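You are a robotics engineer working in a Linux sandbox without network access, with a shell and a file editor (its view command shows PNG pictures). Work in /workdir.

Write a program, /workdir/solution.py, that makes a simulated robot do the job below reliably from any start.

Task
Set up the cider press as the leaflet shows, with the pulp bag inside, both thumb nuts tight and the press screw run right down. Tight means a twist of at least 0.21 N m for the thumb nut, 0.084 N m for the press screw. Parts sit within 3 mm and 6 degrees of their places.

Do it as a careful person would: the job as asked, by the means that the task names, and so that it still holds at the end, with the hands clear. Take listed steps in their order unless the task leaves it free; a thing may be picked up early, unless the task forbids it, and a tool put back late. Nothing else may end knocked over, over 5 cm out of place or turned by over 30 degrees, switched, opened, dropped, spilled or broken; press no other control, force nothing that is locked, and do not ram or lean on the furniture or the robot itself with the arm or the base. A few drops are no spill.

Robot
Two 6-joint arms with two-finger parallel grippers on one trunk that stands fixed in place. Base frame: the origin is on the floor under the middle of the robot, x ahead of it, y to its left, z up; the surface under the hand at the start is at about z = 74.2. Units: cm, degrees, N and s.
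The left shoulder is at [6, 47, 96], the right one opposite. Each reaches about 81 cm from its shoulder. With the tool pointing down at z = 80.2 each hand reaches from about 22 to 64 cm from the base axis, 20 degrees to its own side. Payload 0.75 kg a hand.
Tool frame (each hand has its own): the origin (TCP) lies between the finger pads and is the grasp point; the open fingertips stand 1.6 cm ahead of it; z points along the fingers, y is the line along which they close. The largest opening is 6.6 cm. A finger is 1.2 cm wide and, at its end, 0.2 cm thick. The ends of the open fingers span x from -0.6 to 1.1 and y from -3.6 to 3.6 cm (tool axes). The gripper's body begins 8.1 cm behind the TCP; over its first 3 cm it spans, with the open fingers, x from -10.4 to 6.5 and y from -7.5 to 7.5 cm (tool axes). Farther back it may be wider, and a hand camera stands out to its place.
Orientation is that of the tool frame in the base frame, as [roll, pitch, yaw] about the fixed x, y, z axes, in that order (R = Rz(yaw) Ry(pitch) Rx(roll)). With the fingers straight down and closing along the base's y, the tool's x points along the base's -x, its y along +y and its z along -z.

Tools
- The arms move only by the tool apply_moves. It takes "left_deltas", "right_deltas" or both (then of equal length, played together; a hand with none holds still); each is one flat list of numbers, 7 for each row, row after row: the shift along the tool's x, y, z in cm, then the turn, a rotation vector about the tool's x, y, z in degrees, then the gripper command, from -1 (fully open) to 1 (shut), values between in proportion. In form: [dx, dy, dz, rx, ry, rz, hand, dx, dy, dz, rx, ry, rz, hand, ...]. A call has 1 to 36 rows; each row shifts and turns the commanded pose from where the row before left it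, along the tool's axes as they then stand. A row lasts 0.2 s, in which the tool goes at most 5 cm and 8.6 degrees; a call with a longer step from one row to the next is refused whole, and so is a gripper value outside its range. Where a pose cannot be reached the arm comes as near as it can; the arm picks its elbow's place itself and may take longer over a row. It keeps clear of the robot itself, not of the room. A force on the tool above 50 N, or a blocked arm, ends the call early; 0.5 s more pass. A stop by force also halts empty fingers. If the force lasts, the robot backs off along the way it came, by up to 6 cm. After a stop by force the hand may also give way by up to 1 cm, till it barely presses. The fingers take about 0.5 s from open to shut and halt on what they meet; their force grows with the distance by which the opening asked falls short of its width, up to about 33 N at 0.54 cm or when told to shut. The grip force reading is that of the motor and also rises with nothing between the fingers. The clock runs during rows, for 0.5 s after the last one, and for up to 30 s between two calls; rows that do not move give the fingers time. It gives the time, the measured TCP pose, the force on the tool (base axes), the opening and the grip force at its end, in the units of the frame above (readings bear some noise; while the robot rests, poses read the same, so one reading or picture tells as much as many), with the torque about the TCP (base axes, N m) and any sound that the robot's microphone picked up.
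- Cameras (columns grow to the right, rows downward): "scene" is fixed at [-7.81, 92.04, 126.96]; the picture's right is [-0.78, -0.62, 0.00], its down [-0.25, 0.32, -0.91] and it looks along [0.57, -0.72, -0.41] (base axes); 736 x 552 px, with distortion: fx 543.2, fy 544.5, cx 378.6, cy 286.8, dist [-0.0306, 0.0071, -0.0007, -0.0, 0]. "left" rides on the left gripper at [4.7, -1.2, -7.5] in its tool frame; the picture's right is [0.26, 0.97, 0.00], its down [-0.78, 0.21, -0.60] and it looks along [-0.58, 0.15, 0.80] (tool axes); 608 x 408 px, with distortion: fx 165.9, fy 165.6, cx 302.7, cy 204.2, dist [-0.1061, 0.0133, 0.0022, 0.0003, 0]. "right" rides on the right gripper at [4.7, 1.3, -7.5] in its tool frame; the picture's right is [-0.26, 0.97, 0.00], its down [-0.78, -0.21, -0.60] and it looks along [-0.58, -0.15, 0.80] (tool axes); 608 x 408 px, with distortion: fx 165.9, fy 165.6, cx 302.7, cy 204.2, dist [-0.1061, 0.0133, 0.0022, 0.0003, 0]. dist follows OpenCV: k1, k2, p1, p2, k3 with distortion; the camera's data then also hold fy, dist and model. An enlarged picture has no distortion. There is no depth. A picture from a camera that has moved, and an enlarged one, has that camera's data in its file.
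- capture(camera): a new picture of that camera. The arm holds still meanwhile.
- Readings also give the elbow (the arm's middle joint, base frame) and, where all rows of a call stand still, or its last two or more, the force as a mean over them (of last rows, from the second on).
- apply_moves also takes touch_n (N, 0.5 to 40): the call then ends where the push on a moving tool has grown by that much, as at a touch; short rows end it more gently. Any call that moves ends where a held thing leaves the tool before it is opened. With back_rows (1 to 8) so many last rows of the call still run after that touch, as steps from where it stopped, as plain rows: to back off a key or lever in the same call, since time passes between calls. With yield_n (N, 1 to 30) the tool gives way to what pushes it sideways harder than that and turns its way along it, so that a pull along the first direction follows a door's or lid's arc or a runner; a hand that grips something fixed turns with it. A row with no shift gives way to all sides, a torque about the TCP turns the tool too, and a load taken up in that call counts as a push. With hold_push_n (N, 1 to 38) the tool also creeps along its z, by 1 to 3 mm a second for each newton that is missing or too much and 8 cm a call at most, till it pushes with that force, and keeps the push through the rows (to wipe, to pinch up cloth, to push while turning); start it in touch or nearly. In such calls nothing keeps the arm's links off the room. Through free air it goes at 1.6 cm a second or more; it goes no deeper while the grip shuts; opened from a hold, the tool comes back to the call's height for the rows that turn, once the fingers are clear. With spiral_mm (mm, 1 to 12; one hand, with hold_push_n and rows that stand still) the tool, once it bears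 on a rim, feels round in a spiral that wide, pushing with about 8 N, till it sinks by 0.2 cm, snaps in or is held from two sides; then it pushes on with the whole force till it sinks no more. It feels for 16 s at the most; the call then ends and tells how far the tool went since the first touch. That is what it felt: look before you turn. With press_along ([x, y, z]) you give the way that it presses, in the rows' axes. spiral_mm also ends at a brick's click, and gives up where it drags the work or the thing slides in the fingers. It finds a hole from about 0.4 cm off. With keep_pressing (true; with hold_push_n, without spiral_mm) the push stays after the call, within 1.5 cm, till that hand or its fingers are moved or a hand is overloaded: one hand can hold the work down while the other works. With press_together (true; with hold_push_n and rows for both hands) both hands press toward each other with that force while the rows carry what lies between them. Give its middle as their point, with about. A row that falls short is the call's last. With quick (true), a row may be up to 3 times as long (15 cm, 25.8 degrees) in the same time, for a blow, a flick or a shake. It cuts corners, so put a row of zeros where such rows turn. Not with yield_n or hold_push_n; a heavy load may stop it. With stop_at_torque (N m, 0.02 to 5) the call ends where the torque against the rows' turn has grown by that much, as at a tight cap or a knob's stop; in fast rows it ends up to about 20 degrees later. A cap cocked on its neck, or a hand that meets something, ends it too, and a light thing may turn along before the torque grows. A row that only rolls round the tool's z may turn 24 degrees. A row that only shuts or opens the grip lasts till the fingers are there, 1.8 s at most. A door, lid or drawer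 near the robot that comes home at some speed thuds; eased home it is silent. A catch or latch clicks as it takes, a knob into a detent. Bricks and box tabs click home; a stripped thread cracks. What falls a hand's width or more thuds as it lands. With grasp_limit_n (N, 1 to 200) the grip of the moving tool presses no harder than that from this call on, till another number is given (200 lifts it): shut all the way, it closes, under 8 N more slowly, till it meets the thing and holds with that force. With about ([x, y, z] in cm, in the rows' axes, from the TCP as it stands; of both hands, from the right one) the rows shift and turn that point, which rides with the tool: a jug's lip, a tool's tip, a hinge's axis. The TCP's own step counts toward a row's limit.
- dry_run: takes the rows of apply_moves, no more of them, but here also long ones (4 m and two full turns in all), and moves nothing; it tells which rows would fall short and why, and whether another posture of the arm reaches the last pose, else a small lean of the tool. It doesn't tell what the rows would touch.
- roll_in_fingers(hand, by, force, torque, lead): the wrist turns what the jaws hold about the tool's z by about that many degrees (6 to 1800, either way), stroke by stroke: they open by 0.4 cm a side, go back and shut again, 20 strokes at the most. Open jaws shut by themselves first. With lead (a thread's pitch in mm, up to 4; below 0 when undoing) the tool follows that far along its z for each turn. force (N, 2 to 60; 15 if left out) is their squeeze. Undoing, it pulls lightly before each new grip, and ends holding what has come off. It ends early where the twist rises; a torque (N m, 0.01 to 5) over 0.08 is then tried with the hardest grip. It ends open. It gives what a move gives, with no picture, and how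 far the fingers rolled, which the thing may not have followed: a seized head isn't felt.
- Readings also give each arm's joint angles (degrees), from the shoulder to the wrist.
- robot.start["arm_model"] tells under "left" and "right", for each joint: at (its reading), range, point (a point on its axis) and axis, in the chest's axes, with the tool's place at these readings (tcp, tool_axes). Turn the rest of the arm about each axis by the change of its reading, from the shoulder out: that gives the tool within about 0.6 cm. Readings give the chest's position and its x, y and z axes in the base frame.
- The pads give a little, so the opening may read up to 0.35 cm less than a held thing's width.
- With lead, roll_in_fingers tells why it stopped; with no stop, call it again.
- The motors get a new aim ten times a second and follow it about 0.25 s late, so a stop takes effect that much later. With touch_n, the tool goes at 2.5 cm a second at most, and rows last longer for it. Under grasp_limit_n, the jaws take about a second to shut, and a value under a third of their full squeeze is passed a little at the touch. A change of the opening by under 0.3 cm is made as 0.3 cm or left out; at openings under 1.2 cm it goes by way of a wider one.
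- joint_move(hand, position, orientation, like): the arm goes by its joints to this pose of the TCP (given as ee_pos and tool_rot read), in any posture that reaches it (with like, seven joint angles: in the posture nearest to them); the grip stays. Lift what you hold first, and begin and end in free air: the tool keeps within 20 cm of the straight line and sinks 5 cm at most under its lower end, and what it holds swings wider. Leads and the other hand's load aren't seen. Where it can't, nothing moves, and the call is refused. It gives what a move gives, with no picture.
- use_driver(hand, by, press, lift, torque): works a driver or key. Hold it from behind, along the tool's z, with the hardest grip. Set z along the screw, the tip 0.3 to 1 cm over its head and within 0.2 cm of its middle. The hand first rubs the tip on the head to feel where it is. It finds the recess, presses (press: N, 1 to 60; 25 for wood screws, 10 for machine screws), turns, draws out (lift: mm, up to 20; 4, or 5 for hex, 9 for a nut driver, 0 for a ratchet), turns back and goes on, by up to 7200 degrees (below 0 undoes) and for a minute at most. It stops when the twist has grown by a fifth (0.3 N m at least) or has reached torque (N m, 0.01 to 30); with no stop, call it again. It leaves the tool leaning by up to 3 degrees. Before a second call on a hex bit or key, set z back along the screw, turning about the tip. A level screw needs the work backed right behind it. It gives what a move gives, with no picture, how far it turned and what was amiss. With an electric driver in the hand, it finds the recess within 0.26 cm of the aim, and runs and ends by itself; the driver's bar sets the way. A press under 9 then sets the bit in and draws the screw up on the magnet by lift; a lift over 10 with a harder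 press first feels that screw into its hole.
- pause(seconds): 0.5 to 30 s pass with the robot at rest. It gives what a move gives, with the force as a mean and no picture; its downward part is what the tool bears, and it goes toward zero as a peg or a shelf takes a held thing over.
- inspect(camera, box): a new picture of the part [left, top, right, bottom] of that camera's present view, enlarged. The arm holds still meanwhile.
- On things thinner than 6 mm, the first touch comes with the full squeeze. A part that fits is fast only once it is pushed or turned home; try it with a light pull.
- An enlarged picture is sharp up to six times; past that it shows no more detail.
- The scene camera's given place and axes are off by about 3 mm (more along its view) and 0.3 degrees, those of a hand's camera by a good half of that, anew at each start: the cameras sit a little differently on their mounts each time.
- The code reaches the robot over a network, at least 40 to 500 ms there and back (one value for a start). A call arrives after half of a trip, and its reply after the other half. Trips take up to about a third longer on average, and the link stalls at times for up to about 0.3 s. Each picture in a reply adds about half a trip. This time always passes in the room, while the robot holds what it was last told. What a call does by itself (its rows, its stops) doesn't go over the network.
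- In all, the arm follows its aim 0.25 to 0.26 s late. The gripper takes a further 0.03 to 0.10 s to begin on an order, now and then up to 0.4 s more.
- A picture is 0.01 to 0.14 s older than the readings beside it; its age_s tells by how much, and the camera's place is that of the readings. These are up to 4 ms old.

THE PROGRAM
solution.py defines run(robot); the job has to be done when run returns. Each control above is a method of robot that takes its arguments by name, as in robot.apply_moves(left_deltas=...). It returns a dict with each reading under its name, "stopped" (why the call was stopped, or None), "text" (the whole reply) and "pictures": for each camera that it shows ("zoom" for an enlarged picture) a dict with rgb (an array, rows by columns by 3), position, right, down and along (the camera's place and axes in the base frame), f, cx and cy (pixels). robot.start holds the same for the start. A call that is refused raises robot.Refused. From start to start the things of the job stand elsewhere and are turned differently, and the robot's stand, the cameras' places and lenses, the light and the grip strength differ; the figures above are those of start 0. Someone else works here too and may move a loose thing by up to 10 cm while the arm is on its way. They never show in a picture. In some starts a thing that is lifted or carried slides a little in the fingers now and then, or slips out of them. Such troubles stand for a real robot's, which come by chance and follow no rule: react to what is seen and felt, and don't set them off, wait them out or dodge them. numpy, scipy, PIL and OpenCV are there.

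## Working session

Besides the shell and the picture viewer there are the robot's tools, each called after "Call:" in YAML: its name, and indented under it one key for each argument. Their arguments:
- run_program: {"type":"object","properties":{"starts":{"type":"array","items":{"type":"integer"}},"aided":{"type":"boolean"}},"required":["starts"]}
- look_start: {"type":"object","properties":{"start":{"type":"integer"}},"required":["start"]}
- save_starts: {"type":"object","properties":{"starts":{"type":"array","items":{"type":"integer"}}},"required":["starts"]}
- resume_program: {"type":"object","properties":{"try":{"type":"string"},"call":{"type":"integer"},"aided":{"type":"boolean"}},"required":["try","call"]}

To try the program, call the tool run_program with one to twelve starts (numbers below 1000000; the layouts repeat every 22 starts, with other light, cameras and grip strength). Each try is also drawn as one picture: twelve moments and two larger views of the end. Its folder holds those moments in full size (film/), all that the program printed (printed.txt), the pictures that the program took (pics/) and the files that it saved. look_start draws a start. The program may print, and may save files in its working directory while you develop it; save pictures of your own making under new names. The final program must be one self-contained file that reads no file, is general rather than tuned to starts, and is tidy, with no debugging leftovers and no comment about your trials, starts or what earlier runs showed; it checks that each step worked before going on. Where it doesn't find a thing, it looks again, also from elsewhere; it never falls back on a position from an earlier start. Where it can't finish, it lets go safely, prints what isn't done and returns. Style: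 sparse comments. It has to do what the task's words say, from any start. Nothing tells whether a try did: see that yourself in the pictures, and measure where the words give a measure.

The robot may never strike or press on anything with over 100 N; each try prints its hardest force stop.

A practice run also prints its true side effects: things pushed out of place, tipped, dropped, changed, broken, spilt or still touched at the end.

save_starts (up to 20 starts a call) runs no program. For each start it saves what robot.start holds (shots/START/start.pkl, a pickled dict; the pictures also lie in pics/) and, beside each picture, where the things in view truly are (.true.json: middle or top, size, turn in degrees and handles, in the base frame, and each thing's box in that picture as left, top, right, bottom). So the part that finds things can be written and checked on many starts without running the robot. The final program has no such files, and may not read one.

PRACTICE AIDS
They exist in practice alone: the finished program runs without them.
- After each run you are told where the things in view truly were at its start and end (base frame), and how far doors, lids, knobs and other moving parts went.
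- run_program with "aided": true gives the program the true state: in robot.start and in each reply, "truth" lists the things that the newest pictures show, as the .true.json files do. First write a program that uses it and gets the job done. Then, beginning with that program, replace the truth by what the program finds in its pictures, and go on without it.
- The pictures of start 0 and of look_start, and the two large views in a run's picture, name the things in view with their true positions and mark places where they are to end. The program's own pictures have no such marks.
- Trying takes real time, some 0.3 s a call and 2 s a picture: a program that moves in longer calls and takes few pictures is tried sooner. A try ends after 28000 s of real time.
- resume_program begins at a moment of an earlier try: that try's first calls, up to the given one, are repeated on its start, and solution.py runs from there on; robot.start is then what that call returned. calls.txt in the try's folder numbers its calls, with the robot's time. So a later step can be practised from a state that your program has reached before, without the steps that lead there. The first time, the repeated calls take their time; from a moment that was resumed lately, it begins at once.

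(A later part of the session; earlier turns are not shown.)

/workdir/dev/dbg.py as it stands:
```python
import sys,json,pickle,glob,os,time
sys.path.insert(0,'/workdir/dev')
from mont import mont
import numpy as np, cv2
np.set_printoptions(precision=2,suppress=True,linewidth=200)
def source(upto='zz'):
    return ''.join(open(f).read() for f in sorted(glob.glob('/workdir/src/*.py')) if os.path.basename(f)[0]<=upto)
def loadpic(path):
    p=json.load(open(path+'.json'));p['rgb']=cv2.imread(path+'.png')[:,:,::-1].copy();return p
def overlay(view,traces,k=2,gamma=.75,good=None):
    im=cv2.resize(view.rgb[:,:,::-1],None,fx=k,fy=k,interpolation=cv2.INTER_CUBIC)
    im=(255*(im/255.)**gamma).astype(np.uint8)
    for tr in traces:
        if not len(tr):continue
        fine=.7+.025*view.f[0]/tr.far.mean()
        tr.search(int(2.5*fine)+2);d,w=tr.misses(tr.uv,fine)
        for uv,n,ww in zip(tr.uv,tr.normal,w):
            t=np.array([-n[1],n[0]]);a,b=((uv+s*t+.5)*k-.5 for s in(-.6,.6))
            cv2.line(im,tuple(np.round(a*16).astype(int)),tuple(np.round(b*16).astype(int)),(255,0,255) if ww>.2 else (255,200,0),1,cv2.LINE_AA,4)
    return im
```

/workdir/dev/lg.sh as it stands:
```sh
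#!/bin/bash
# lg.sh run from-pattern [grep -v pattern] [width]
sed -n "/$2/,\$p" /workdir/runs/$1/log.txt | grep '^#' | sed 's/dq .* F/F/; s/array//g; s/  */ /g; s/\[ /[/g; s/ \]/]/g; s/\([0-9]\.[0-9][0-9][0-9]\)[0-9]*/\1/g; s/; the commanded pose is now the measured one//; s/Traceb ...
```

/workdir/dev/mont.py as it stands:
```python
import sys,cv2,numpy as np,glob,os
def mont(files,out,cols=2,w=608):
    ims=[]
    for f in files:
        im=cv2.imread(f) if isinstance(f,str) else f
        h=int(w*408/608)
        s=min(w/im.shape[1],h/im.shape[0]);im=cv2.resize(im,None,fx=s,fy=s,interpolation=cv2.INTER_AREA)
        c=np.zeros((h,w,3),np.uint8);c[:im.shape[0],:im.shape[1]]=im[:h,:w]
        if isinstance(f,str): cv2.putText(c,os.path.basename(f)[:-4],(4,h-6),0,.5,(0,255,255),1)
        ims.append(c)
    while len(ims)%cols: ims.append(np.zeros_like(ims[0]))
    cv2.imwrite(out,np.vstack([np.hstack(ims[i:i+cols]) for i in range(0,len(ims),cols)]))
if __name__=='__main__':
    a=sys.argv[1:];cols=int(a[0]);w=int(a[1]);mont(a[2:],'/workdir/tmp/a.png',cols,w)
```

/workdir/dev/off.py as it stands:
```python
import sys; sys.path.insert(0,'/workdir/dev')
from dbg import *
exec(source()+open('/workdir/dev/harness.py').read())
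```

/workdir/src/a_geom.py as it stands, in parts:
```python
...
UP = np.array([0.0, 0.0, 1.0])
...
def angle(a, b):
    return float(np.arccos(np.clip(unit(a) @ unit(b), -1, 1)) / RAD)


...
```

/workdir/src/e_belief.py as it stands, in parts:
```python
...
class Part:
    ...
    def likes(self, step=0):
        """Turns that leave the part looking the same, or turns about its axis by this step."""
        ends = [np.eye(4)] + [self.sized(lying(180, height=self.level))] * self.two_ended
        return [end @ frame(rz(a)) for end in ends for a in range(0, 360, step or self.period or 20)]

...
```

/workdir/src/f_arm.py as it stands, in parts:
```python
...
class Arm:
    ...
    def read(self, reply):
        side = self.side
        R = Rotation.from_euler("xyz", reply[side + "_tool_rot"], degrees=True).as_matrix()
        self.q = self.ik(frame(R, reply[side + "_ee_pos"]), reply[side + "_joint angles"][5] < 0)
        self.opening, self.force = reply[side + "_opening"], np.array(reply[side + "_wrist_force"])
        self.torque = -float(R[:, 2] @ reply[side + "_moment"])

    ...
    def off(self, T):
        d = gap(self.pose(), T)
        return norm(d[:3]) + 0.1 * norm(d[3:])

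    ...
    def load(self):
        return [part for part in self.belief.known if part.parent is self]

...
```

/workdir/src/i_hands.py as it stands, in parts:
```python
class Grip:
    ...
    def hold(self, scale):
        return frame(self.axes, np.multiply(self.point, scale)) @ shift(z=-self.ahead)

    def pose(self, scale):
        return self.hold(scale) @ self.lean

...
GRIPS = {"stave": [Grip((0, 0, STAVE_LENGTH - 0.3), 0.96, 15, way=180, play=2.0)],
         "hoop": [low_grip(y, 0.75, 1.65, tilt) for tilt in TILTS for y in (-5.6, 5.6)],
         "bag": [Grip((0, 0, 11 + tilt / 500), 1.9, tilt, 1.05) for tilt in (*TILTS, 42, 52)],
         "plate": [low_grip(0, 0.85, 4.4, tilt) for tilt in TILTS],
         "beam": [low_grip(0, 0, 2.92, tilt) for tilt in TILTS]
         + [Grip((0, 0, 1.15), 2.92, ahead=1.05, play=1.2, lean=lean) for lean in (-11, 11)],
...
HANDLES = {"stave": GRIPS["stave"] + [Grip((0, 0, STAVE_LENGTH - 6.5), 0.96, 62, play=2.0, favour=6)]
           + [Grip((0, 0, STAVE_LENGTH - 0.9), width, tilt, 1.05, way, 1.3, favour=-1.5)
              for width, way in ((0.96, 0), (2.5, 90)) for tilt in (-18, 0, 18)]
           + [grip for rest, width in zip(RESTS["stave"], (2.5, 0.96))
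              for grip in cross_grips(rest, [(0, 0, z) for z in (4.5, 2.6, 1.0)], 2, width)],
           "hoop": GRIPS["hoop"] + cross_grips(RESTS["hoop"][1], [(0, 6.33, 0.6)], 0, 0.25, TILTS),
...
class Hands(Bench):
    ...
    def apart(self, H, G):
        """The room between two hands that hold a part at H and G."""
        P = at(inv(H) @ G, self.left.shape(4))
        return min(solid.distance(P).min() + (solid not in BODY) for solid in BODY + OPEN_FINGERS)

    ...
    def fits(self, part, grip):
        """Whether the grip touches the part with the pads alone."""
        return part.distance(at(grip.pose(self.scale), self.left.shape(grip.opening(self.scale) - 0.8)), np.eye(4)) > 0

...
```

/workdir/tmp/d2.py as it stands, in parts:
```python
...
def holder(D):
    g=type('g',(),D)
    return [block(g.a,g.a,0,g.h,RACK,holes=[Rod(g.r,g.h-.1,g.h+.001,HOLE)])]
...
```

```bash
cd /workdir && cat src/h_bench.py
```

```text
# ---------------------------------------------------------------- moving, looking and handling

ON_TABLE = np.array([0.7, 0.7, 0.2, 0.4, 0.4, 4.0])
IN_HAND = np.array([0.15, 0.06, 0.15, 1.0, 1.5, 1.0])
ANYHOW = np.array([0.5, 0.5, 0.4, 7.0, 7.0, 7.0])
NUDGED = np.array([0.5, 0.5, 0.03, 0.05, 0.05, 2.0])
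STRAYED = np.array([0.5, 0.5, 0.3, 3.0, 3.0, 3.0])
JOGGED = np.array([0.08, 0.08, 0.05, 0.03, 0.03, 0.4])
SEATED = np.array([0.08, 0.08, 0.08, 0.4, 0.4, 1.0])
ASKEW = np.array([0.25, 0.25, 0.3, 2.5, 2.5, 0.0])


def downward(p, tilt=0.0, way=0.0):
    return frame(rz(way) @ turn([0, 180 - tilt, 0]), p)


def about(limit, step):
    return sorted(range(-limit, limit + 1, step), key=abs)


def distances(P):
    chart = np.ones((100, 150), np.uint8)
    chart[cells(P)] = 0
    return cv2.distanceTransform(chart, cv2.DIST_L2, 5)


def right_of(y):
    return CHART[CHART[..., 1] < y]


class Bench:
    def __init__(self, robot):
        self.belief = belief = Belief(74.2)
        self.left, self.right = Arm(robot, belief, "left"), Arm(robot, belief, "right")
        self.base = Part(belief, "base", base_solids(), 4.4, 180)
        self.rack = Part(belief, "rack", rack_solids(), 2.0, 180)
        self.staves = [Part(belief, "stave", stave_solids(), STAVE_LENGTH, 180, two_ended=True) for _ in SLOTS]
        self.hoop = Part(belief, "hoop", hoop_solids(), HOOP_HEIGHT)
        self.bag = Part(belief, "bag", bag_solids(), 9.6, heavy=True)
        self.plate = Part(belief, "plate", plate_solids(), 0.8)
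        self.beam = Part(belief, "beam", beam_solids(), BEAM_HEIGHT, 180)
        self.nuts = [Part(belief, "nut", nut_solids(), NUT_HEIGHT, two_ended=True) for _ in range(2)]
        self.screw = Part(belief, "screw", screw_solids(), 1.3, 180)
        self.holder = Part(belief, "holder", holder_solids(), 3.73, 90)
        self.top, self.back, self.surveys, self.misses, self.bound, self.shunned = None, np.inf, 0, 0, {}, []

    table = property(lambda self: self.belief.table)
    scale = property(lambda self: self.belief.scale)

    def other(self, arm):
        return self.left if arm is self.right else self.right

    def place(self, seat):
        return self.base.pose() @ self.base.sized(seat)

    def aboard(self, carrier):
        return [part for part in self.belief.known if part.parent is carrier]

    def clearance(self, arm, T, ignore=(), opening=None, sweep=(0,)):
        P, forearm = (np.concatenate([points + d for d in sweep]) for points in (at(T, arm.shape(opening)), arm.forearm(T)))
        things = [part for part in self.belief.known if part.parent is not arm] + [self.other(arm)]
        (x, y, z), P = P.T, np.r_[P, forearm[forearm[:, 2] < self.table + 26]]
        leaflet = np.maximum(self.back + 0.55 * (z - self.table) - x, 14 - y) + 1
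        deck, shoulders = np.maximum(x - 18.2, z - 83.4), np.hypot(x - 6, np.abs(y) - 47) - 8
        lost = [part.distance(P, self.place(seat)) for part, seats in self.bound.items() if not part.known for seat in seats[::2]]
        return min(np.min([z - self.table + 0.55, x - 3, leaflet, deck, shoulders]), *lost,
                   *(thing.distance(P) for thing in things if thing not in ignore))

    def merit(self, arm, T, ignore=(), opening=None):
        """0 for a pose with room to come and go, falling below -10 for one that is out of reach or touches something."""
        q = arm.joints_for(T)
        spare = arm.room(q)
        if spare < 0:
            return spare - 100
        clear = self.clearance(arm, T, ignore, opening, (0, 3 * UP, 8 * UP, -5 * T[:3, 2]))
        return 20 * min(clear - 0.5, 0) + min(clear - 2, 0) + min(spare - 20, 0) / 10 - abs(q[5]) / 150

    def way_up(self, arm, T):
        """The step, a centimetre high, by which the hand best rises from T."""
        def clear(way):
            return min(self.clearance(arm, T, sweep=[k * way for k in (3, 6, 9, 13)]), 2.5) - norm(flat(way))

        return UP if clear(UP) > 2 else max([UP, *(UP + circle(0.4, 8))], key=clear)

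    def routes(self, arm, ends, like):
        """Ways up, across and down: first the direct ones, from the lowest on, then those that swerve."""
        (start, _, _), (T, _, _) = ends
        low, high = sorted((start[2, 3], T[2, 3]))
        for aside in (None, *circle(8, 6)):
            for level in (*np.arange(low, high - 3, 7), *(high + np.array([0, 4, 8, 12, 17, 23]))):
                A, B = (arm.within(moved(E, (level - E[2, 3]) * up)) if level > E[2, 3] else E for E, _, up in ends)
                path = [arm.q] + (arm.line(A) if norm(A[:3, 3] - start[:3, 3]) > 0.5 else [])
                q = arm.joints_for(B, like)
                if aside is not None:
                    middle = (path[-1] + q) / 2
                    path += arm.arc(arm.joints_for(arm.within(moved(arm.pose(middle), aside)), middle), path[-1])
                path += arm.arc(q, path[-1])
                path += arm.line(T, start=q) if norm(B[:3, 3] - T[:3, 3]) > 0.5 else []
                if all(np.abs(a - b).max() < 30 or a[4] * b[4] < 0 for a, b in zip(path, path[1:])):
                    yield 0.01 * max(level - high, 0) + 0.3 * (aside is not None), path

    def travel(self, arm, T, like=None):
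        """Goes to T by the lowest way that keeps clear of everything."""
        ends = [(E, self.clearance(arm, E), self.way_up(arm, E)) for E in (arm.pose(), T)]
        best = (-0.85, None)
        for cost, path in self.routes(arm, ends, arm.joints_for(T, like)) if ends[1][1] > 0 else ():
            rooms = [arm.room(q, wrist=-90) for q in path]
            worst = min(0, min(rooms) - min(0.4, rooms[0], rooms[-1]))
            for pose in map(arm.pose, path[1:]):
                if worst - cost <= best[0]:
                    break
                wanted = min(3.0, *(0.8 * clear - 0.2 + norm((pose - E)[:3, 3] * [0.35, 0.35, 0.1]) for E, clear, _ in ends))
                worst = min(worst, (self.clearance(arm, pose) - wanted) / max(wanted, 0.5))
            best = max(best, (worst - cost, path), key=lambda choice: choice[0])
            if worst >= 0 and best[1] is path or cost >= 0.3 > -best[0]:
                break
        if best[1] is None:
            raise Trouble(f"no clear way for the {arm.side} arm")
        if best[0] < -0.3: log("tight way", best[0])
        if arm.follow(best[1][1:]):
            raise Trouble(f"the {arm.side} arm was stopped")

    def park(self, arm, aside=35):
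        T = downward([26, aside * np.sign(arm.shoulder[1]), self.table + 34], 0, -90 * (aside < 35))
        if arm.off(T) > 3:
            self.travel(arm, T)

    def calibrate(self):
        """Finds the base and learns each arm's errors from a round of looks at it."""
        belief, base = self.belief, self.base
        self.park(self.right)
        for arm, side in ((self.left, 1), (self.right, -1)):
            self.travel(arm, downward([36, 3 + 6 * side, 106], 28, -12 * side))
            if not base.known:
                self.find_base(arm)
            spread, views = belief.P.copy(), []
            for distance, tilt, swerve, roll in ((42, 30, 0, 0), (36, 28, 0, 25), (34, 30, 30, 65), (34, 30, -30, 10),
                                                 (32, 20, -20, -50), (32, 15, 0, -95), (34, 42, 15, -20)):
                self.travel(arm, arm.lookout(base.point(z=5), distance, tilt, swerve * side, roll * side))
                views.append((arm.picture(at(base.pose(), circle(11, 8, 4)), 12), arm.q))
                belief.best_fit(arm, views[-1][0], [base], arm.offsets, about(8 * (len(views) < 3), 4))
            belief.P, shares = spread, []
            for view, arm.q in views:
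                belief.fade(arm.flex, 0.4, arm.FLEX)
                shares.append(belief.observe(arm, view, [base])[base])
            if np.median(shares) < 0.6:
                raise Trouble("the base does not show clearly")
            self.park(arm)

    def find_base(self, arm):
        for _ in range(3):
            sight = Sight(arm, arm.picture())
            score, T = sight.candidates(self.base, BENCH, 1)[0]
            if score > 0.7:
                self.base.put(None, T, [3, 3, 0.01, 0.05, 0.05, 6])
                if self.belief.best_fit(arm, sight.view, [self.base], self.base.slot, range(0, 180, 12))[self.base] > 0.6:
                    return
            self.base.known = False
            self.travel(arm, moved(arm.pose(), [0, 14 if arm.pose()[1, 3] < 12 else -26, 0]))
        raise Trouble("the base is not to be seen")

    def survey(self):
        """Wide pictures of the whole table, each time from other places."""
        sights, jog = [], 4 * bool(self.surveys) * bearing(130 * self.surveys)
        self.surveys += 1
        for arm, side in ((self.right, -1), (self.left, 1)):
            self.park(self.other(arm))
            for x, y, tilt in ((32, 10, 8), (50, 16, 38), (52, 36, 38), (31, 40, 6)):
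                self.travel(arm, arm.within(downward(jog + [x, y * side, self.table + 31], tilt)))
                sights.append(Sight(arm, arm.picture()))
        return sights

    def scout(self, point):
        """The arm that is to look at this point, with the other one out of its way."""
        arm = self.left if point[1] > -6 else self.right
        if self.other(arm).pose()[1, 3] * np.sign(arm.shoulder[1]) > -28:
            self.park(self.other(arm))
        return arm

    def viewpoint(self, arm, part):
        middle = part.body().mean(0)
        size = np.linalg.norm(part.body() - middle, axis=1).max()
        poses = [arm.lookout(middle, 17 + 1.2 * size + back, tilt, swerve)
                 for back in (0, 6, 12) for tilt, swerve in ((12, 0), (22, 50), (22, -50))]
        seen = [np.mean(first_hit(self.belief.placed(arm)[:-2], at(T, arm.lens[:3, 3]), part.body() - at(T, arm.lens[:3, 3]))[2]
                        == self.belief.known.index(part)) for T in poses]
        merits = [self.merit(arm, T) + 4 * share - 0.1 * k for k, (T, share) in enumerate(zip(poses, seen))]
        return poses[int(np.argmax(merits))]

    def confirm(self, arm, part, T):
        """Looks closely at where the part seems to lie, and keeps it there if it does."""
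        belief = self.belief
        self.lay(part, T)
        viewpoint, part.known = self.viewpoint(arm, part), False
        if self.merit(arm, viewpoint) < -8:
            return False
        self.travel(arm, viewpoint)
        x, P, part.known = belief.x.copy(), belief.P.copy(), True
        view = arm.picture(part.body(), 16)
        turns = about(90, 6) if part is self.base else about(8 * (part.period > 0), 4)
        share = belief.best_fit(arm, view, [part], part.slot, turns)[part]
        view.T = arm.camera()
        groups = [[part], self.aboard(part) * (part is self.rack)]
        likeness = min(Sight(arm, view).likeness(arm, parts) for parts in groups if parts)
        log("confirm", part.name, part.point(), share, likeness)
        if share < 0.45 or share + 2 * min(likeness, 0.25) < 1 or self.mistaken(part):
            belief.x, belief.P, part.known = x, P, False
        return part.known

    def mistaken(self, part):
        """Whether the part has been put where another of its kind is."""
        return any(other.name == part.name and other is not part and norm((other.body() - part.body()).mean(0)) < 0.9
                   for other in self.belief.known)

    def lay(self, part, T):
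        """Takes the part to lie at T on the table."""
        if part is self.screw or not part.resting(T):
            part.put(None, T, ANYHOW)
        else:
            part.put(None, T, ON_TABLE * [1, 1, 1, 1, 1, part.period > 0 or abs(T[2, 2]) < 0.9])

    def pick_out(self, part, sights):
        """Tries the likeliest places for the part in the sights."""
        found = sorted((c for sight in sights for c in sight.candidates(part, BENCH)), key=lambda c: -c[0])
        tried = []
        for score, T in found:
            on_table = self.top[cells(T[:3, 3] + circle(np.ptp(part.points[:, 0]) / 2 + 4, 24))].mean() > 0.4
            if score > 0.6 and on_table and len(tried) < 7 and all(norm(T[:3, 3] - p) > 2.5 for p in tried):
                tried.append(T[:3, 3])
                log("candidate", part.name, score)
                if self.confirm(self.scout(T[:3, 3]), part, T):
                    return True
        return False

    def trial(self, arm, part, T, sights):
        """Fits the part to all the sights from T on; gives the shares of its edges and colours that agree."""
        belief, q, results = self.belief, arm.q, []
        self.lay(part, T)
        for sight in sights + sights[:1]:
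            arm.q = sight.q
            belief.fade(arm.flex, 0.5, arm.FLEX)
            share = belief.observe(arm, sight.view, [part], 0.35)[part]
            results.append((share, sight.likeness(arm, [part, *self.aboard(part)])))
        arm.q = q
        log("trial", part.name, part.body().mean(0), part.pose()[2, :3], np.round(results, 2).T.tolist())
        return np.mean(sorted(results[1:])[-3:], 0)

    def identify(self, arm, part, sights, middle, hints=()):
        """Puts the part at the pose near this point that agrees best with the sights, if any does."""
        belief, zone = self.belief, middle[:2] + [[-20, -20], [20, 20]]
        haze = part not in (self.base, self.rack) and Silhouettes(part, sights, self.top, zone, middle[2] - self.table + 17, 0.5)
        poses = [moved(T, -self.table * UP) for T in hints] + (haze.guesses() if haze else [])
        if part not in self.staves:
            poses += [sight.candidates(part, zone, 1)[0][1] for sight in sights]
        x, P = belief.x, belief.P
        best = (-np.inf, x, P, part.parent, part.start, False)
        for k, T in enumerate(poses):
            belief.x, belief.P = x.copy(), P.copy()
            share, likeness = self.trial(arm, part, T, sights)
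            fill, hinted = haze and haze.score(part.local()), k < len(hints)
            upright = part.pose()[2, 2]
            score = 2 * share + 0.5 * likeness + 0.5 * max(fill, 0) + 0.15 * hinted + 0.25 * (upright > 0.9)
            log("score", score, fill)
            plain = share > 0.8 or share > 0.45 and likeness > 0.25 and (hinted or fill >= 0)
            if plain and score > best[0] and not (part.heavy and upright < -0.3 or self.mistaken(part)):
                best = (score, belief.x, belief.P, None, part.start, True)
        _, belief.x, belief.P, part.parent, part.start, part.known = best
        log("search", part.name, best[0], part.body().mean(0), part.pose()[2, :3])

    def search(self, part, middle, hints=(), final=False):
        """Looks from several sides for the part near this point; tells whether it is found."""
        arm, sights = self.scout(middle), []
        if not arm.load():
            arm.grip = -1.0
        for tilt, swerve in ((8, 0), (32, 75), (38, 0), (32, -75)):
            poses = [arm.lookout(middle, distance, tilt, swerve, -0.6 * swerve) for distance in (32, 38, 44)]
            T = next((T for T in poses if self.clearance(arm, T) > 3 and arm.spare(T) > 3), None)
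            if T is not None:
                self.travel(arm, T)
                sights.append(Sight(arm, arm.picture(middle + circle(16, 8))))
        if sights:
            self.identify(arm, part, sights, middle, hints)
        if part.known and not final and norm(flat(part.body().mean(0) - middle)) > 9:
            part.known = False
            return self.search(part, part.body().mean(0), [part.pose()], True)
        return part.known

    def hunt(self, part, sights):
        """Looks for the part wherever these sights of the whole table suggest; tells whether it is found."""
        if part not in self.staves and self.pick_out(part, sights):
            return True
        tried = []
        for T in Silhouettes(part, sights, self.top, BENCH, 9, 0.7).guesses() if part not in (self.base, self.rack) else ():
            middle = flat(part.body(T).mean(0)) + (self.table + 2) * UP
            if len(tried) < 3 and all(norm(middle - p) > 8 for p in tried):
                tried.append(middle)
                if self.search(part, middle):
                    return True
        return False

    def find_again(self, part, hints=()):
        """Looks for a part that is not where it was: around that place and on top of the press, then all over the table."""
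        hints = [part.pose(), *hints, *map(self.place, self.bound.get(part, ()))]
        places, top = [flat(part.body().mean(0)) + (self.table + 2) * UP], self.base.point(z=POST_TOP)
        if norm(flat(places[0] - top)) < 20 and part is not self.base:
            places.insert(int(part.parent is not self.base or part.point()[2] < self.table + 10), top)
        if not (any(self.search(part, place, hints) for place in places) or self.hunt(part, self.survey())):
            raise Trouble(f"the {part.name} is not to be found")

    def find_kit(self):
        sights = self.survey()
        self.top = np.uint8(cv2.blur(np.float32(sum(sight.table_votes(CHART + self.table * UP) for sight in sights)), (3, 3)) > 0)
        for stave, slot in zip(self.staves, SLOTS):
            stave.put(self.rack, stave.sized(slot), [0.08, 0.08, 0.05, 1.0, 1.0, 1.5])
        for part in (self.beam, self.plate, self.hoop, self.rack, self.bag, *self.nuts, self.screw, self.holder):
            if not part.known and self.hunt(part, sights):
                for sight in sights:
                    sight.cover([(p.solids, p.pose(), self.scale) for p in (part, *self.aboard(part))])
            if not part.known and part is not self.holder:
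                raise Trouble(f"the {part.name} is not to be found")
        self.chart_table(self.top)
        self.park(self.right)

    def chart_table(self, light):
        """Charts the free table: light, within straight edges about the kit, and short of the leaflet behind it."""
        def edge(way, swing, farthest):
            along, span = CHART @ bearing(way + 90), kit @ bearing(way + 90)
            gain = (light - 0.6) * (along > span.min()) * (along < span.max())
            lines = [(way + a, (kit @ bearing(way + a)).max() + d) for a in about(swing, 1) for d in range(farthest)]
            way, far = max(lines, key=lambda line: gain[CHART @ bearing(line[0]) < line[1]].sum())
            light[CHART @ bearing(way) >= far] = 0
            return way

        kit = np.concatenate([part.body() for part in self.belief.known])
        outline = cv2.convexHull(np.int32(np.transpose(cells(kit)[::-1])))
        cv2.fillConvexPoly(light, outline, 1)
        front = edge(180, 12, 9)
        for side in (-90, 90):
            edge(front + side, 0, 26)
        self.back = max(part.body()[:, 0].max() for part in (self.hoop, self.bag, self.plate)) + 2
        light[int(self.back):, 84:] = 0
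        pieces = cv2.connectedComponents(cv2.morphologyEx(cv2.fillConvexPoly(light, outline, 1), cv2.MORPH_OPEN, np.ones((7, 7))))[1]
        self.top = cv2.fillConvexPoly(np.uint8(pieces == pieces[cells(self.base.point())]), outline, 1)

    def inland(self):
        """A chart of how far it is to the edge of the free table."""
        return cv2.distanceTransform(self.top, cv2.DIST_L2, 5)
```

```bash
cd /workdir && dev/lg.sh 032_start96 '^#1153' 'trial\|score\|guesses' 200 | awk '!(/ ob / && seen[$1]++ > 1)' | head -50; for c in 1173 1182 1241 1245; do ls runs/032_start96/ob/${c}_*.jpg | head -1; done > tmp/l.txt; python3 dev/mont.py 2 800 $(cat tmp/l.txt)
```

```text
#1153 t1913 mv l 15 [26.39 16.11 108.27] err [0.39 0.11 -0.37] F [-1. 3. -1.] 
#1153 t1913 pick right screw [-0.03 0.27 -8.68] tilt 4.658 cant 0.0 cost 0.0 -2.225
#1154 t1919 mv r 25 [55.36 -26.43 81.16] err [0.13 -0.13 -0.04] F [0. -0. 1.] 
#1155 t1919 ob 427 r f419 screw 0.72 [0.15 -0.21 -0. -6.41 -1.2 0.46]
#1156 t1921 mv r 5 [55.5 -26.64 78.2] err [0.31 0.01 0.1] F [-2. -1. 1.] 
#1156 t1921 close_in [-0.35 -0.04 -0.7] [0. 0.43 0.08]
#1157 t1922 mv r 3 [55.01 -26.57 77.3] err [-0.14 0.1 -0.2] F [-1. -1. 1.] 
#1157 t1922 close_in [0.14 -0.1 0.2] [-0.02 -0.5 0.09]
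#1158 t1922 ob 428 r f380 screw 0.69 [0.01 0.02 0.04 0.28 0.25 0.11]
#1159 t1924 mv r 4 [54.98 -26.61 76.11] err [-0.06 0.15 0.11] F [1. 0. 1.] 
#1159 t1924 close_in [0.02 -0.18 -0.71] [-0.01 0.18 -0.02]
#1160 t1925 mv r 3 [55.11 -26.56 75.92] err [0.11 0.22 0.53] F [-8. -2. 7.] 
#1160 t1925 close_in [-0.11 -0.22 -0.53] [-0.15 0.18 -0.12]
#1161 t1926 mv r 3 [55.15 -26.56 75.89] err [0.15 0.22 0.49] F [-3. 0. 16.] 
#1161 t1926 close_in [-0.16 -0.23 -0.49] [-0.35 0.53 -0.37]
#1162 t1928 mv r 3 [55.1 -26.59 75.9] err [0.1 0.19 0.51] F [-3. 1. 12.] 
#1162 t1928 close_in [-0.11 -0.19 -0.51] [-0.16 0.17 -0.32]
#1163 t1929 mv r 3 [55.14 -26.57 75.89] err [0.14 0.21 0.5] F [-3. 1. 15.] 
#1163 t1929 close_in [-0.15 -0.21 -0.49] [-0.22 0.24 -0.33]
#1164 t1930 mv r 3 [55.15 -26.57 75.87] err [0.15 0.21 0.47] F [-4. 0. 21.] 
#1164 t1930 close_in [-0.16 -0.22 -0.47] [-0.26 0.74 -0.29]
#1165 t1931 mv r 3 [55.17 -26.57 75.87] err [0.17 0.21 0.47] F [-10. -2. 22.] 
#1165 t1931 close_in [-0.17 -0.22 -0.47] [-0.44 0.2 0.06]
#1166 t1932 grip screw 1.31 1.282
#1167 t1934 mv r 6 [54.89 -27.11 77.05] err [-0.49 -0.72 -2.27] F [4. 2. -3.] 
#1168 t1937 mv r 8 [49.04 -34.39 77.54] err [-0.33 -0.17 -0.31] F [4. 2. -4.] 
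#1169 t1939 mv r 6 [50.33 -34.41 80.82] err [-0.11 -0.03 -0.22] F [1. -1. -3.] 
#1170 t1946 mv r 27 [32.7 -5.78 98.9] err [-0.06 -0.38 -0.56] F [2. 4. -3.] 
#1171 t1950 mv l 17 [35.92 6.81 107.06] err [-0.07 -0.06 -0.03] F [0. 0. 1.] 
#1172 t1950 ob 429 l f471 screw 0.35 [0. 0. 0. 0. 0. 0.]
#1173 t1950 ob 430 l f290 screw 0.31 [0. 0. 0. 0. 0. 0.]
#1173 t1950 ob 431 l f290 screw 0.37 [0. 0. 0. 0. 0. 0.]
#1173 t1950 slid screw 0.354 0.441 [1.47 -0.02 -4.86 -5.9 -32.67 -1.66]
#1174 t1955 mv l 14 [34.93 -0.05 109.89] err [0.98 0.49 -0.16] F [-1. 4. -2.] 
#1174 t1955 close_in [-0.91 -0.61 -0.31] [0.1 0.43 -0.94]
#1175 t1957 mv l 4 [34.55 -0.08 110.46] err [0.53 0.58 0.89] F [4. 4. 6.] 
#1175 t1957 close_in [-0.53 -0.58 -0.89] [1.18 0.33 -0.59]
#1176 t1958 mv l 4 [34.82 -0.23 109.96] err [0.8 0.43 0.39] F [3. 7. 7.] 
#1176 t1958 close_in [-0.8 -0.43 -0.39] [0.36 0.69 -0.84]
#1177 t1960 mv l 4 [34.6 -0.1 109.93] err [0.58 0.56 0.35] F [1. 8. 1.] 
#1177 t1960 close_in [-0.58 -0.56 -0.35] [-0.05 0.18 -1.03]
#1178 t1962 mv l 4 [34.76 -0.34 109.15] err [0.73 0.32 -0.42] F [5. 10. 12.] 
#1178 t1962 close_in [-0.74 -0.32 0.42] [-0.17 -0.3 -0.69]
#1179 t1963 mv l 4 [34.7 -0.25 109.21] err [0.68 0.41 -0.36] F [3. 10. 4.] 
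#1179 t1963 close_in [-0.68 -0.41 0.36] [-0.79 0.03 -1.01]
#1180 t1965 mv l 4 [34.49 -0.2 109.49] err [0.47 0.46 -0.08] F [5. 10. 3.] 
#1180 t1965 close_in [-0.47 -0.46 0.08] [-0.57 0.17 -0.4]
#1181 t1965 ob 441 l f392 screw 0.30 [0. 0. 0. 0. 0. 0.]
#1182 t1965 ob 442 l f256 screw 0.30 [0. 0. 0. 0. 0. 0.]
#1182 t1965 ob 443 l f256 screw 0.37 [0. 0. 0. 0. 0. 0.]
```

View /workdir/tmp/a.png

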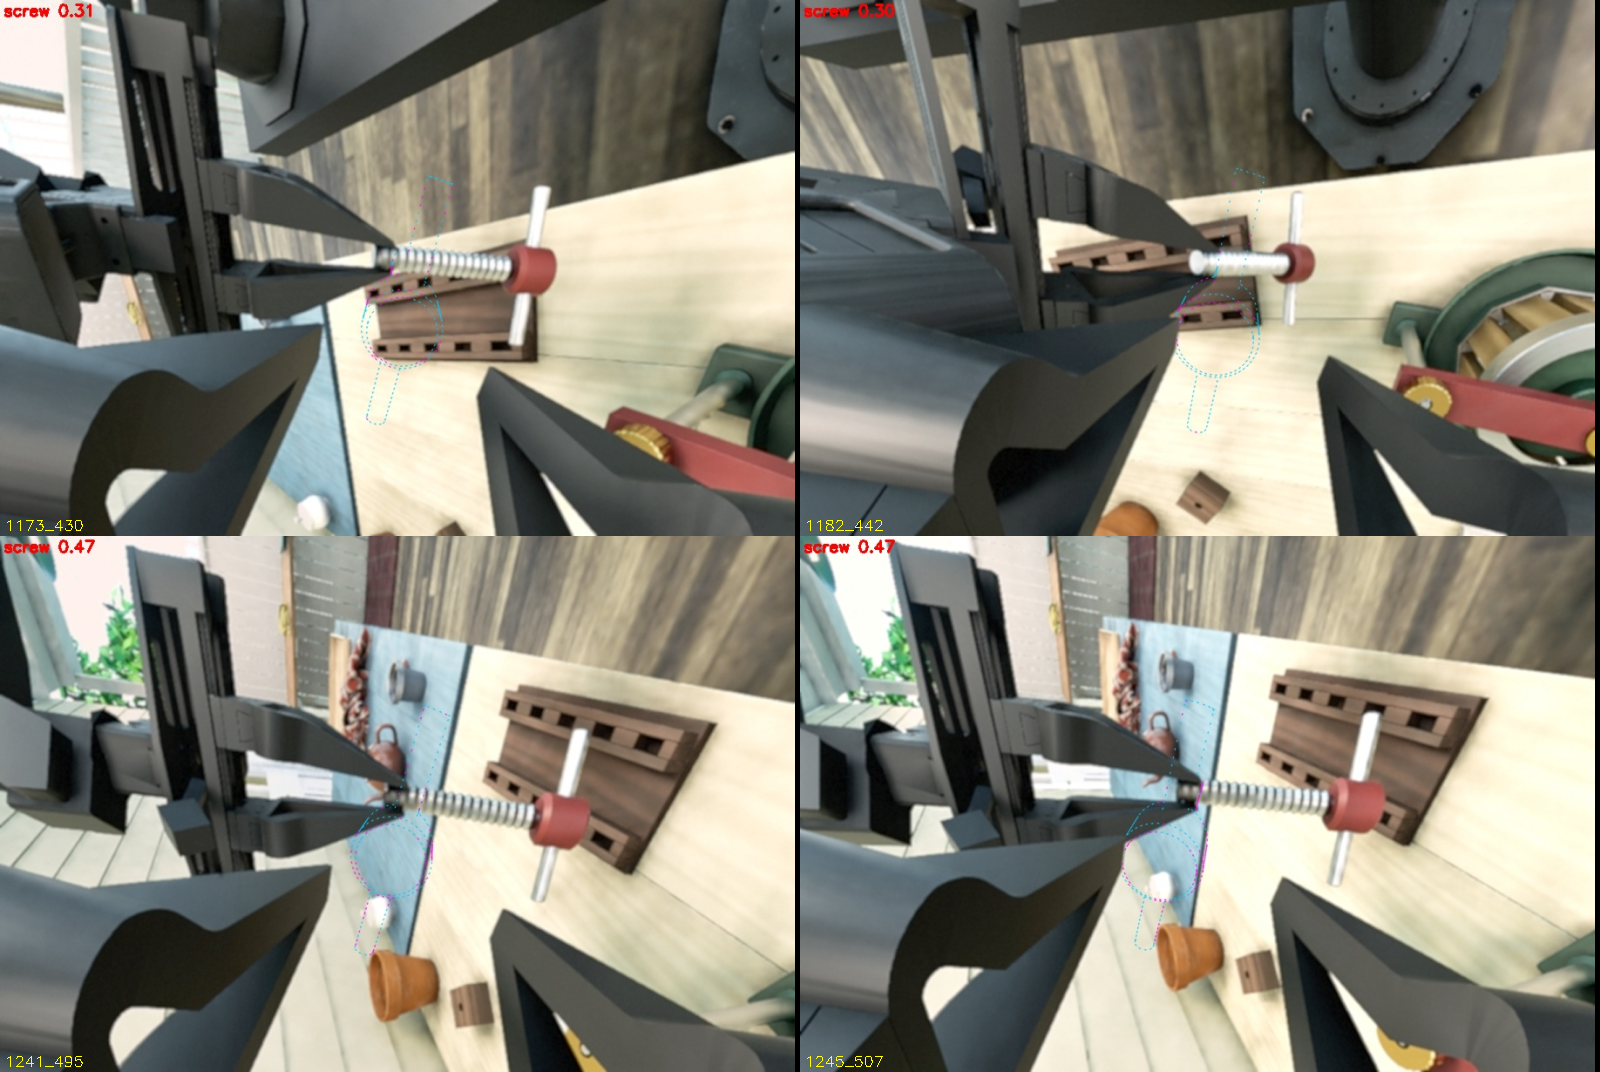

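```bash
cd /workdir && for r in runs/02[4-9]_* runs/032_*; do [ -f $r/log.txt ] || continue; echo -n "$(basename $r): "; dev/lg.sh $(basename $r) 'STAGE nut1' | awk '/ pick right screw/ {printf "%s %s %s t%.0f c%.0f m%.1f", $6,$7,$8,$10,$12,$15; w=1} w && / ob .* l f.* screw/ {printf " -> %s rot %s %s %s | ", $8,$12,$13,$14; w=0} /MISHAP/ {printf " X "; w=0}'; echo; done | grep -v ': $' | cut -c1-260
cat > tmp/v2.py <<'E'
exec(open('/workdir/dev/off.py').read())
J=load('/workdir/runs/032_start96/cp_1076_nut1.pkl')
s=J.screw
holds=[like @ g.pose(J.scale) for like in s.likes() for g in GRIPS['screw']]
for g in HANDLES['screw'][:len(HANDLES['screw'])//2]:
    H=g.hold(J.scale)
    if g.cant<1 and g.width>1: print(np.round(g.point,1),'ang to axis %.0f'%angle(H[:3,2],UP),'x.z %.1f'%H[2,0],'cost %.1f'%g.cost,'fits',J.fits(s,g),'apart',[round(J.apart(H,G),1) for G in holds])
print(s.pose().round(2), J.holder.pose().round(2))
E
python3 tmp/v2.py
```

```text
025_start51:  X  X  X  X  X 
025_start53:  X  X  X  X  X 
025_start54:  X  X  X  X  X 
026_start74:  X 
026_start75:  X  X  X  X  X  X 
026_start77:  X  X 
028_start12: [0.03 0.27 -8.68] t2 c0 m-1.6 -> 0.92 rot -3.11 2.49 0.82] |  X [-0.03 0.27 -8.68] t5 c0 m-1.8 -> 0.91 rot 1.17 -1.58 -1.27] |  X [-0.03 0.27 -8.68] t3 c0 m-2.0 -> 0.90 rot -1.22 2.63 1.29] | 
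028_start13: [3.1 0. -0.] t34 c0 m-3.6 -> 0.70 rot -1.34 3.09 2.44] |  X [0.03 0.27 -5.98] t24 c0 m-2.3 -> 0.88 rot -0.58 -0.97 -1.16] |  X [0.03 0.27 -5.98] t23 c0 m-3.5 X [3.06 0.3 0.03] t17 c0 m-1.5 -> 0.93 rot -0.2 1.08 1.01] | 
028_start15: [3.1 0. -0.] t40 c0 m-2.6 -> 0.83 rot -0.29 -0.18 -0.07] |  X [0.08 0.68 -8.64] t31 c0 m-2.5 -> 0.85 rot -2.82 3.78 -0.06] |  X [0.08 0.68 -8.64] t29 c0 m-2.8 -> 0.88 rot 0.28 4.5 0.28] | 
028_start36: [-3.1 0. 0.] t3 c0 m-3.5 X [-3.1 0. -0.] t10 c0 m-2.7[-0. 0.03 -6.] t2 c0 m-1.5 -> 0.92 rot 1.03 -1.91 -1.26] |  X [0.03 0.27 -8.68] t3 c0 m-1.8 -> 0.73 rot -3.28 0.34 0.48] |  X [-0. 0.03 -6.] t2 c0 m-1.9 -> 0.87 rot 1.35 -0.76 1.07] | 
028_start38: [-0. 0.03 -6.] t9 c0 m-2.3 -> 0.90 rot -1.99 -0.29 -1.34] |  X  X  X  X [-3.1 0. -0.] t51 c0 m-2.1 X [-3.1 0. -0.] t25 c0 m-1.5 -> 0.92 rot -1.01 0.3 -1.45] |  X [3.06 0.3 0.03] t13 c0 m-0.8 -> 0.87 rot -0.8 0.3 0.53] | 
028_start39: [3.06 0.3 0.03] t26 c0 m-1.9 -> 0.92 rot 0.13 1.44 0.58] |  X [0.08 0.69 -7.44] t45 c28 m-2.9 -> 0.47 rot -0.76 3.65 5.76] |  X [0.06 0.5 -8.66] t16 c0 m-1.7 -> 0.95 rot -0.04 0.73 0.89] | 
028_start41: [-3.06 0.3 0.03] t24 c0 m-1.3 -> 0.85 rot -1. 2.02 1.31] |  X [-0.03 0.27 -8.68] t7 c0 m-1.8 -> 0.94 rot -0.31 0.13 0.39] |  X  X [0. 0.03 -6.] t7 c0 m-1.5 -> 0.93 rot -0.64 0.34 1.16] | 
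029_start34: [0.03 0.27 -8.68] t2 c0 m-1.6 -> 0.42 rot -0.62 -0.43 -3.79] | 
029_start35: [3.05 0.41 0.04] t29 c0 m-3.3 -> 0.90 rot -1.68 0.88 0.76] | 
029_start37: [3.1 0. -0.] t34 c0 m-2.4 -> 0.82 rot 0.25 -0.84 -0.04] | 
029_start40: [-0.03 0.27 -5.98] t16 c0 m-1.4 -> 0.93 rot -0.43 -1.23 -0.21] | 
029_start58: [-3.1 0. -0.] t9 c0 m-2.7[0.02 0.16 -7.49] t8 c0 m-1.5 -> 0.82 rot 1.83 -0.91 -0.23] | 
029_start60: [-0. 0.03 -6.] t9 c0 m-2.4 -> 0.27 rot 0. 0. 0.] |  X  X  X  X  X  X  X  X 
029_start63:  X  X [-0.07 0.56 -5.95] t46 c28 m-2.5 -> 0.86 rot -2.47 -2.28 -0.64] | 
032_start105: [0.08 0.68 -8.64] t29 c0 m-1.9 -> 0.48 rot -1. 2.43 5.12] |  X  X [-0.03 0.27 -8.68] t3 c0 m-2.3 -> 0.37 rot 0. 0. 0.] | 
032_start88: [-0.03 0.27 -5.98] t16 c0 m-4.0 -> 0.88 rot -3.54 0.11 -0.27] | 
032_start89: [-3.06 0.3 0.03] t25 c0 m-3.1 -> 0.97 rot 0.18 -0.1 -0.86] | 
032_start90: [-3.06 0.3 0.03] t24 c0 m-1.8 -> 0.30 rot 0. 0. 0.] |  X [-0. 0.03 -6.] t4 c0 m-1.5 -> 0.23 rot 0. 0. 0.] | 
032_start92: [-0. 0.03 -6.] t4 c0 m-1.7 -> 0.68 rot -0.76 -0.35 -0.89] | 
032_start93: [-0.02 0.16 -7.49] t1 c0 m-1.5 -> 0.91 rot 1.04 -1.01 -0.76] | 
032_start94: [-3.1 0. -0.] t26 c0 m-1.2 -> 0.98 rot -0.22 0.33 -0.9] | 
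032_start96: [0.1 0.82 -8.63] t60 c28 m-5.8 X [-0.06 0.5 -8.66] t24 c0 m-2.9 X [3.23 0. 0.] t52 c16 m-4.2 X [2.46 0. 0.] t45 c10 m-5.8[-0.03 0.27 -8.68] t5 c0 m-2.2 -> 0.35 rot 0. 0. 0.] |  X  X [-0.03 0.27 -8.68] t6 c0 m-1.8 -> 0.43 rot 3.36 -0.98 -1.23] |  X
032_start97: [-0.07 0.56 -5.95] t45 c0 m-3.4[-3.06 0.3 0.03] t18 c0 m-0.6 -> 0.92 rot -1.45 -1.13 -3.89] | 
032_start98: [-3.06 0.3 0.03] t23 c0 m-1.8 -> 0.95 rot -0.52 -0.31 -1.02] | 
032_start99: [-3.06 0.3 0.03] t29 c0 m-2.1 -> 0.97 rot -1.16 0.15 -1.4] | 
[-0.  0. -6.] ang to axis 95 x.z -1.0 cost 0.0 fits True apart [np.float64(4.0), np.float64(4.0)]
[-0.  0. -6.] ang to axis 95 x.z 1.0 cost 0.0 fits True apart [np.float64(3.4), np.float64(3.4)]
[-0.   0.3 -6. ] ang to axis 80 x.z -1.0 cost 0.6 fits True apart [np.float64(5.5), np.float64(5.5)]
[-0.   0.3 -6. ] ang to axis 110 x.z 0.9 cost 0.6 fits True apart [np.float64(2.0), np.float64(2.3)]
[-0.1  0.4 -6. ] ang to axis 65 x.z -0.9 cost 1.2 fits True apart [np.float64(5.5), np.float64(5.5)]
[-0.1  0.4 -6. ] ang to axis 125 x.z 0.8 cost 1.2 fits True apart [np.float64(0.1), np.float64(0.1)]
[-0.1  0.6 -6. ] ang to axis 50 x.z -0.8 cost 1.8 fits True apart [np.float64(5.8), np.float64(5.8)]
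[-0.1  0.6 -6. ] ang to axis 140 x.z 0.6 cost 1.8 fits True apart [np.float64(-0.9), np.float64(-0.9)]
[-0.1  0.6 -5.9] ang to axis 39 x.z -0.6 cost 2.2 fits True apart [np.float64(5.7), np.float64(5.6)]
[-0.1  0.6 -5.9] ang to axis 151 x.z 0.5 cost 2.2 fits True apart [np.float64(-1.9), np.float64(-1.9)]
[-0.   0.2 -7.5] ang to axis 95 x.z -1.0 cost 0.0 fits True apart [np.float64(4.1), np.float64(4.2)]
[-0.   0.2 -7.5] ang to axis 95 x.z 1.0 cost 0.0 fits True apart [np.float64(4.0), np.float64(4.0)]
[-0.   0.4 -7.5] ang to axis 80 x.z -1.0 cost 0.6 fits True apart [np.float64(7.0), np.float64(7.0)]
[-0.   0.4 -7.5] ang to axis 110 x.z 0.9 cost 0.6 fits True apart [np.float64(2.7), np.float64(2.7)]
[-0.1  0.6 -7.4] ang to axis 65 x.z -0.9 cost 1.2 fits True apart [np.float64(7.0), np.float64(7.0)]
[-0.1  0.6 -7.4] ang to axis 125 x.z 0.8 cost 1.2 fits True apart [np.float64(0.9), np.float64(0.9)]
[-0.1  0.7 -7.4] ang to axis 50 x.z -0.8 cost 1.8 fits True apart [np.float64(6.9), np.float64(6.9)]
[-0.1  0.7 -7.4] ang to axis 140 x.z 0.6 cost 1.8 fits True apart [np.float64(-0.8), np.float64(-0.8)]
[-0.1  0.7 -7.4] ang to axis 39 x.z -0.6 cost 2.2 fits True apart [np.float64(6.9), np.float64(6.9)]
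[-0.1  0.7 -7.4] ang to axis 151 x.z 0.5 cost 2.2 fits True apart [np.float64(-1.1), np.float64(-1.1)]
[-0.   0.3 -8.7] ang to axis 95 x.z -1.0 cost 0.0 fits True apart [np.float64(4.6), np.float64(4.8)]
[-0.   0.3 -8.7] ang to axis 95 x.z 1.0 cost 0.0 fits True apart [np.float64(5.0), np.float64(5.1)]
[-0.1  0.5 -8.7] ang to axis 80 x.z -1.0 cost 0.6 fits True apart [np.float64(7.7), np.float64(7.7)]
[-0.1  0.5 -8.7] ang to axis 110 x.z 0.9 cost 0.6 fits True apart [np.float64(3.4), np.float64(3.4)]
[-0.1  0.7 -8.6] ang to axis 65 x.z -0.9 cost 1.2 fits True apart [np.float64(8.3), np.float64(8.3)]
[-0.1  0.7 -8.6] ang to axis 125 x.z 0.8 cost 1.2 fits True apart [np.float64(1.3), np.float64(1.4)]
[-0.1  0.8 -8.6] ang to axis 50 x.z -0.8 cost 1.8 fits True apart [np.float64(7.8), np.float64(7.8)]
[-0.1  0.8 -8.6] ang to axis 140 x.z 0.6 cost 1.8 fits True apart [np.float64(-0.8), np.float64(-0.8)]
[-0.1  0.8 -8.6] ang to axis 39 x.z -0.6 cost 2.2 fits True apart [np.float64(7.9), np.float64(7.9)]
[-0.1  0.8 -8.6] ang to axis 151 x.z 0.5 cost 2.2 fits False apart [np.float64(-0.9), np.float64(-0.9)]
[[  0.65  -0.23   0.73  73.26]
 [  0.71  -0.15  -0.68 -27.39]
 [  0.27   0.96   0.07  75.4 ]
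 [  0.     0.     0.     1.  ]] [[  0.53  -0.85   0.01  76.03]
 [  0.85   0.53   0.   -20.07]
 [ -0.01   0.     1.    74.81]
 [  0.     0.     0.     1.  ]]
```

```bash
cd /workdir && for r in 032_start90 032_start105 029_start34 029_start60; do echo $r; dev/lg.sh $r 'STAGE nut1' 'trial\|score\|guesses\| mv \| ob \|close_in\|stroke\|height\|probe' 170 | head -14; done
rm -f tmp/l.txt; for r in 032_start90 032_start105 029_start34 029_start60; do for c in $(dev/lg.sh $r 'STAGE nut1' | grep 'slid screw' | head -3 | awk '{print substr($1,2)}'); do ls runs/$r/ob/$(printf %04d $c)_*.jpg | head -1 >> tmp/l.txt; done; done; cat tmp/l.txt; python3 dev/mont.py 3 600 $(head -9 tmp/l.txt)
```

```text
032_start90
#983 t1719 STAGE nut1 True cpu 138
#983 t1719 fetch screw right -1.806 False
#984 t1723 pick right screw [-3.06 0.3 0.03] tilt 24.394 cant 0.0 cost 1.2 -1.806
#992 t1735 grip screw 0.78 0.786
#997 t1746 slid screw 0.295 0.612 [2.36 0.14 1.93 0.94 41.65 -5.26]
#1001 t1753 slid screw 0.508 0.572 [0.32 0.32 -0.43 -3.95 22.12 -1.04]
#1007 t1763 grip screw 3.03 2.634
#1007 t1763 MISHAP Trouble('the left hand missed the screw') run_down:2425>fetch:2071>hand_over:1944>attach:1699>shut_on:1694 
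#1012 t1779 slid screw 0.422 0.734 [-1.69 -0.15 -1.04 2.17 -18.89 5.63]
#1012 t1779 goal screw -1.953
#1015 t1787 slid screw 0.573 0.853 [-0.08 -0.08 -0.49 0.5 -5.96 1.83]
#1019 t1791 slid screw 0.504 0.846 [0.57 0.16 1.07 -2.85 13.79 -1.49]
#1023 t1800 lower screw 0 -0.289 0 [0.04 -0.01 0.02 -0.22 0.02 -0.05] [-2.6 -0.1 2.6]
#1023 t1800 seated screw -0.289 [0.04 -0.01 0.02 -0.22 0.02 -0.05] [-2.6 -0.1 2.6]
032_start105
#899 t1613 STAGE nut1 True cpu 137
#899 t1613 fetch screw right -1.887 False
#900 t1616 pick right screw [0.08 0.68 -8.64] tilt 28.896 cant 0.0 cost 1.2 -1.887
#908 t1628 grip screw 1.19 1.213
#914 t1645 slid screw 0.477 0.650 [0.6 1.13 0.15 -5.13 -4.27 -2.44]
#918 t1650 slid screw 0.379 0.513 [3.03 -0.07 2.88 -0.25 25.18 -0.63]
#919 t1655 ! apply_moves the left wrist leant on something, up to 37 N | hardest press of base, trunk or arm so far: 37 N
#920 t1656 ! apply_moves the left wrist leant on something, up to 49 N | hardest press of base, trunk or arm so far: 48 N
#921 t1658 ! apply_moves the left wrist leant on something, up to 56 N | hardest press of base, trunk or arm so far: 55 N
#921 t1658 tight way -0.457 best -0.5; start [34. 2. 101.] screw -0.8/-0.8 room 33 [-38. 37. 105. -132. 91. 47.]; end [26. 35. 108.] base 13.5/8.5 room 29 [-27. -24. 110.
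#922 t1667 ! apply_moves the left wrist leant on something, up to 54 N | hardest press of base, trunk or arm so far: 55 N
#923 t1672 ! apply_moves hardest press of base, trunk or arm so far: 55 N
#925 t1672 slid screw 0.392 0.673 [-1.97 0.58 -0.26 -0.96 -16.73 -2.5]
#925 t1672 goal screw -0.127
029_start34
#953 t1631 STAGE nut1 True cpu 154
#953 t1631 fetch screw right -1.560 False
#954 t1634 pick right screw [0.03 0.27 -8.68] tilt 1.797 cant 0.0 cost 0.0 -1.560
#962 t1645 grip screw 1.26 1.237
#969 t1661 slid screw 0.423 0.822 [-0.2 0.06 2.31 5.14 -15.62 1.29]
#975 t1671 grip screw 2.69 2.718
#979 t1680 goal screw -1.321
#992 t1703 lower screw 0 -0.054 0 [-0.08 -0.01 0. 0.73 0.41 -0.1] [4.4 -4.6 3.2]
#992 t1703 seated screw -0.054 [-0.08 -0.01 0. 0.73 0.41 -0.1] [4.4 -4.6 3.2]
#994 t1711 tug 0.011 [-1.4 0.6 -18.5] 0.145 2.72
#1003 t1723 grip screw 2.69 2.718
#1012 t1738 grip screw 2.69 2.718
#1021 t1752 grip screw 2.69 2.718
#1030 t1766 grip screw 2.69 2.718
029_start60
#878 t1431 STAGE nut1 True cpu 142
#878 t1431 fetch screw right -2.373 False
#879 t1435 pick right screw [-0. 0.03 -6.] tilt 8.832 cant 0.0 cost 0.0 -2.373
#888 t1448 grip screw 1.3 1.278
#894 t1464 slid screw 0.269 0.792 [-0.38 0.03 2.46 -4. -22.9 0.12]
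#900 t1474 grip screw 2.81 2.809
#904 t1484 goal screw -1.515
#915 t1502 lower screw 0 -0.455 0 [-0.06 0. -0. 0.12 0.09 0.06] [3. -1.9 -0.8]
#915 t1502 seated screw -0.455 [-0.06 0. -0. 0.12 0.09 0.06] [3. -1.9 -0.8]
#917 t1510 tug 0.762 [-4.9 2.1 -13.3] 0.670 2.77
#917 t1510 goal screw -1.370
#918 t1512 ! apply_moves stopped in row 4 (left hand): the held thing left the tool
#918 t1512 MISHAP Dropped('the screw slipped from the left hand') run_down:2371>start_screw:2348>lower:1813>travel:1328>_follow:2541>follow:886>call:841 
#925 t1527 ! apply_moves stopped in row 5 (left hand): the arm was blocked
runs/032_start90/ob/0997_371.jpg
runs/032_start90/ob/1001_383.jpg
runs/032_start90/ob/1012_395.jpg
runs/032_start105/ob/0914_377.jpg
runs/032_start105/ob/0918_389.jpg
runs/032_start105/ob/0925_401.jpg
runs/029_start34/ob/0969_411.jpg
runs/029_start60/ob/0894_344.jpg
```

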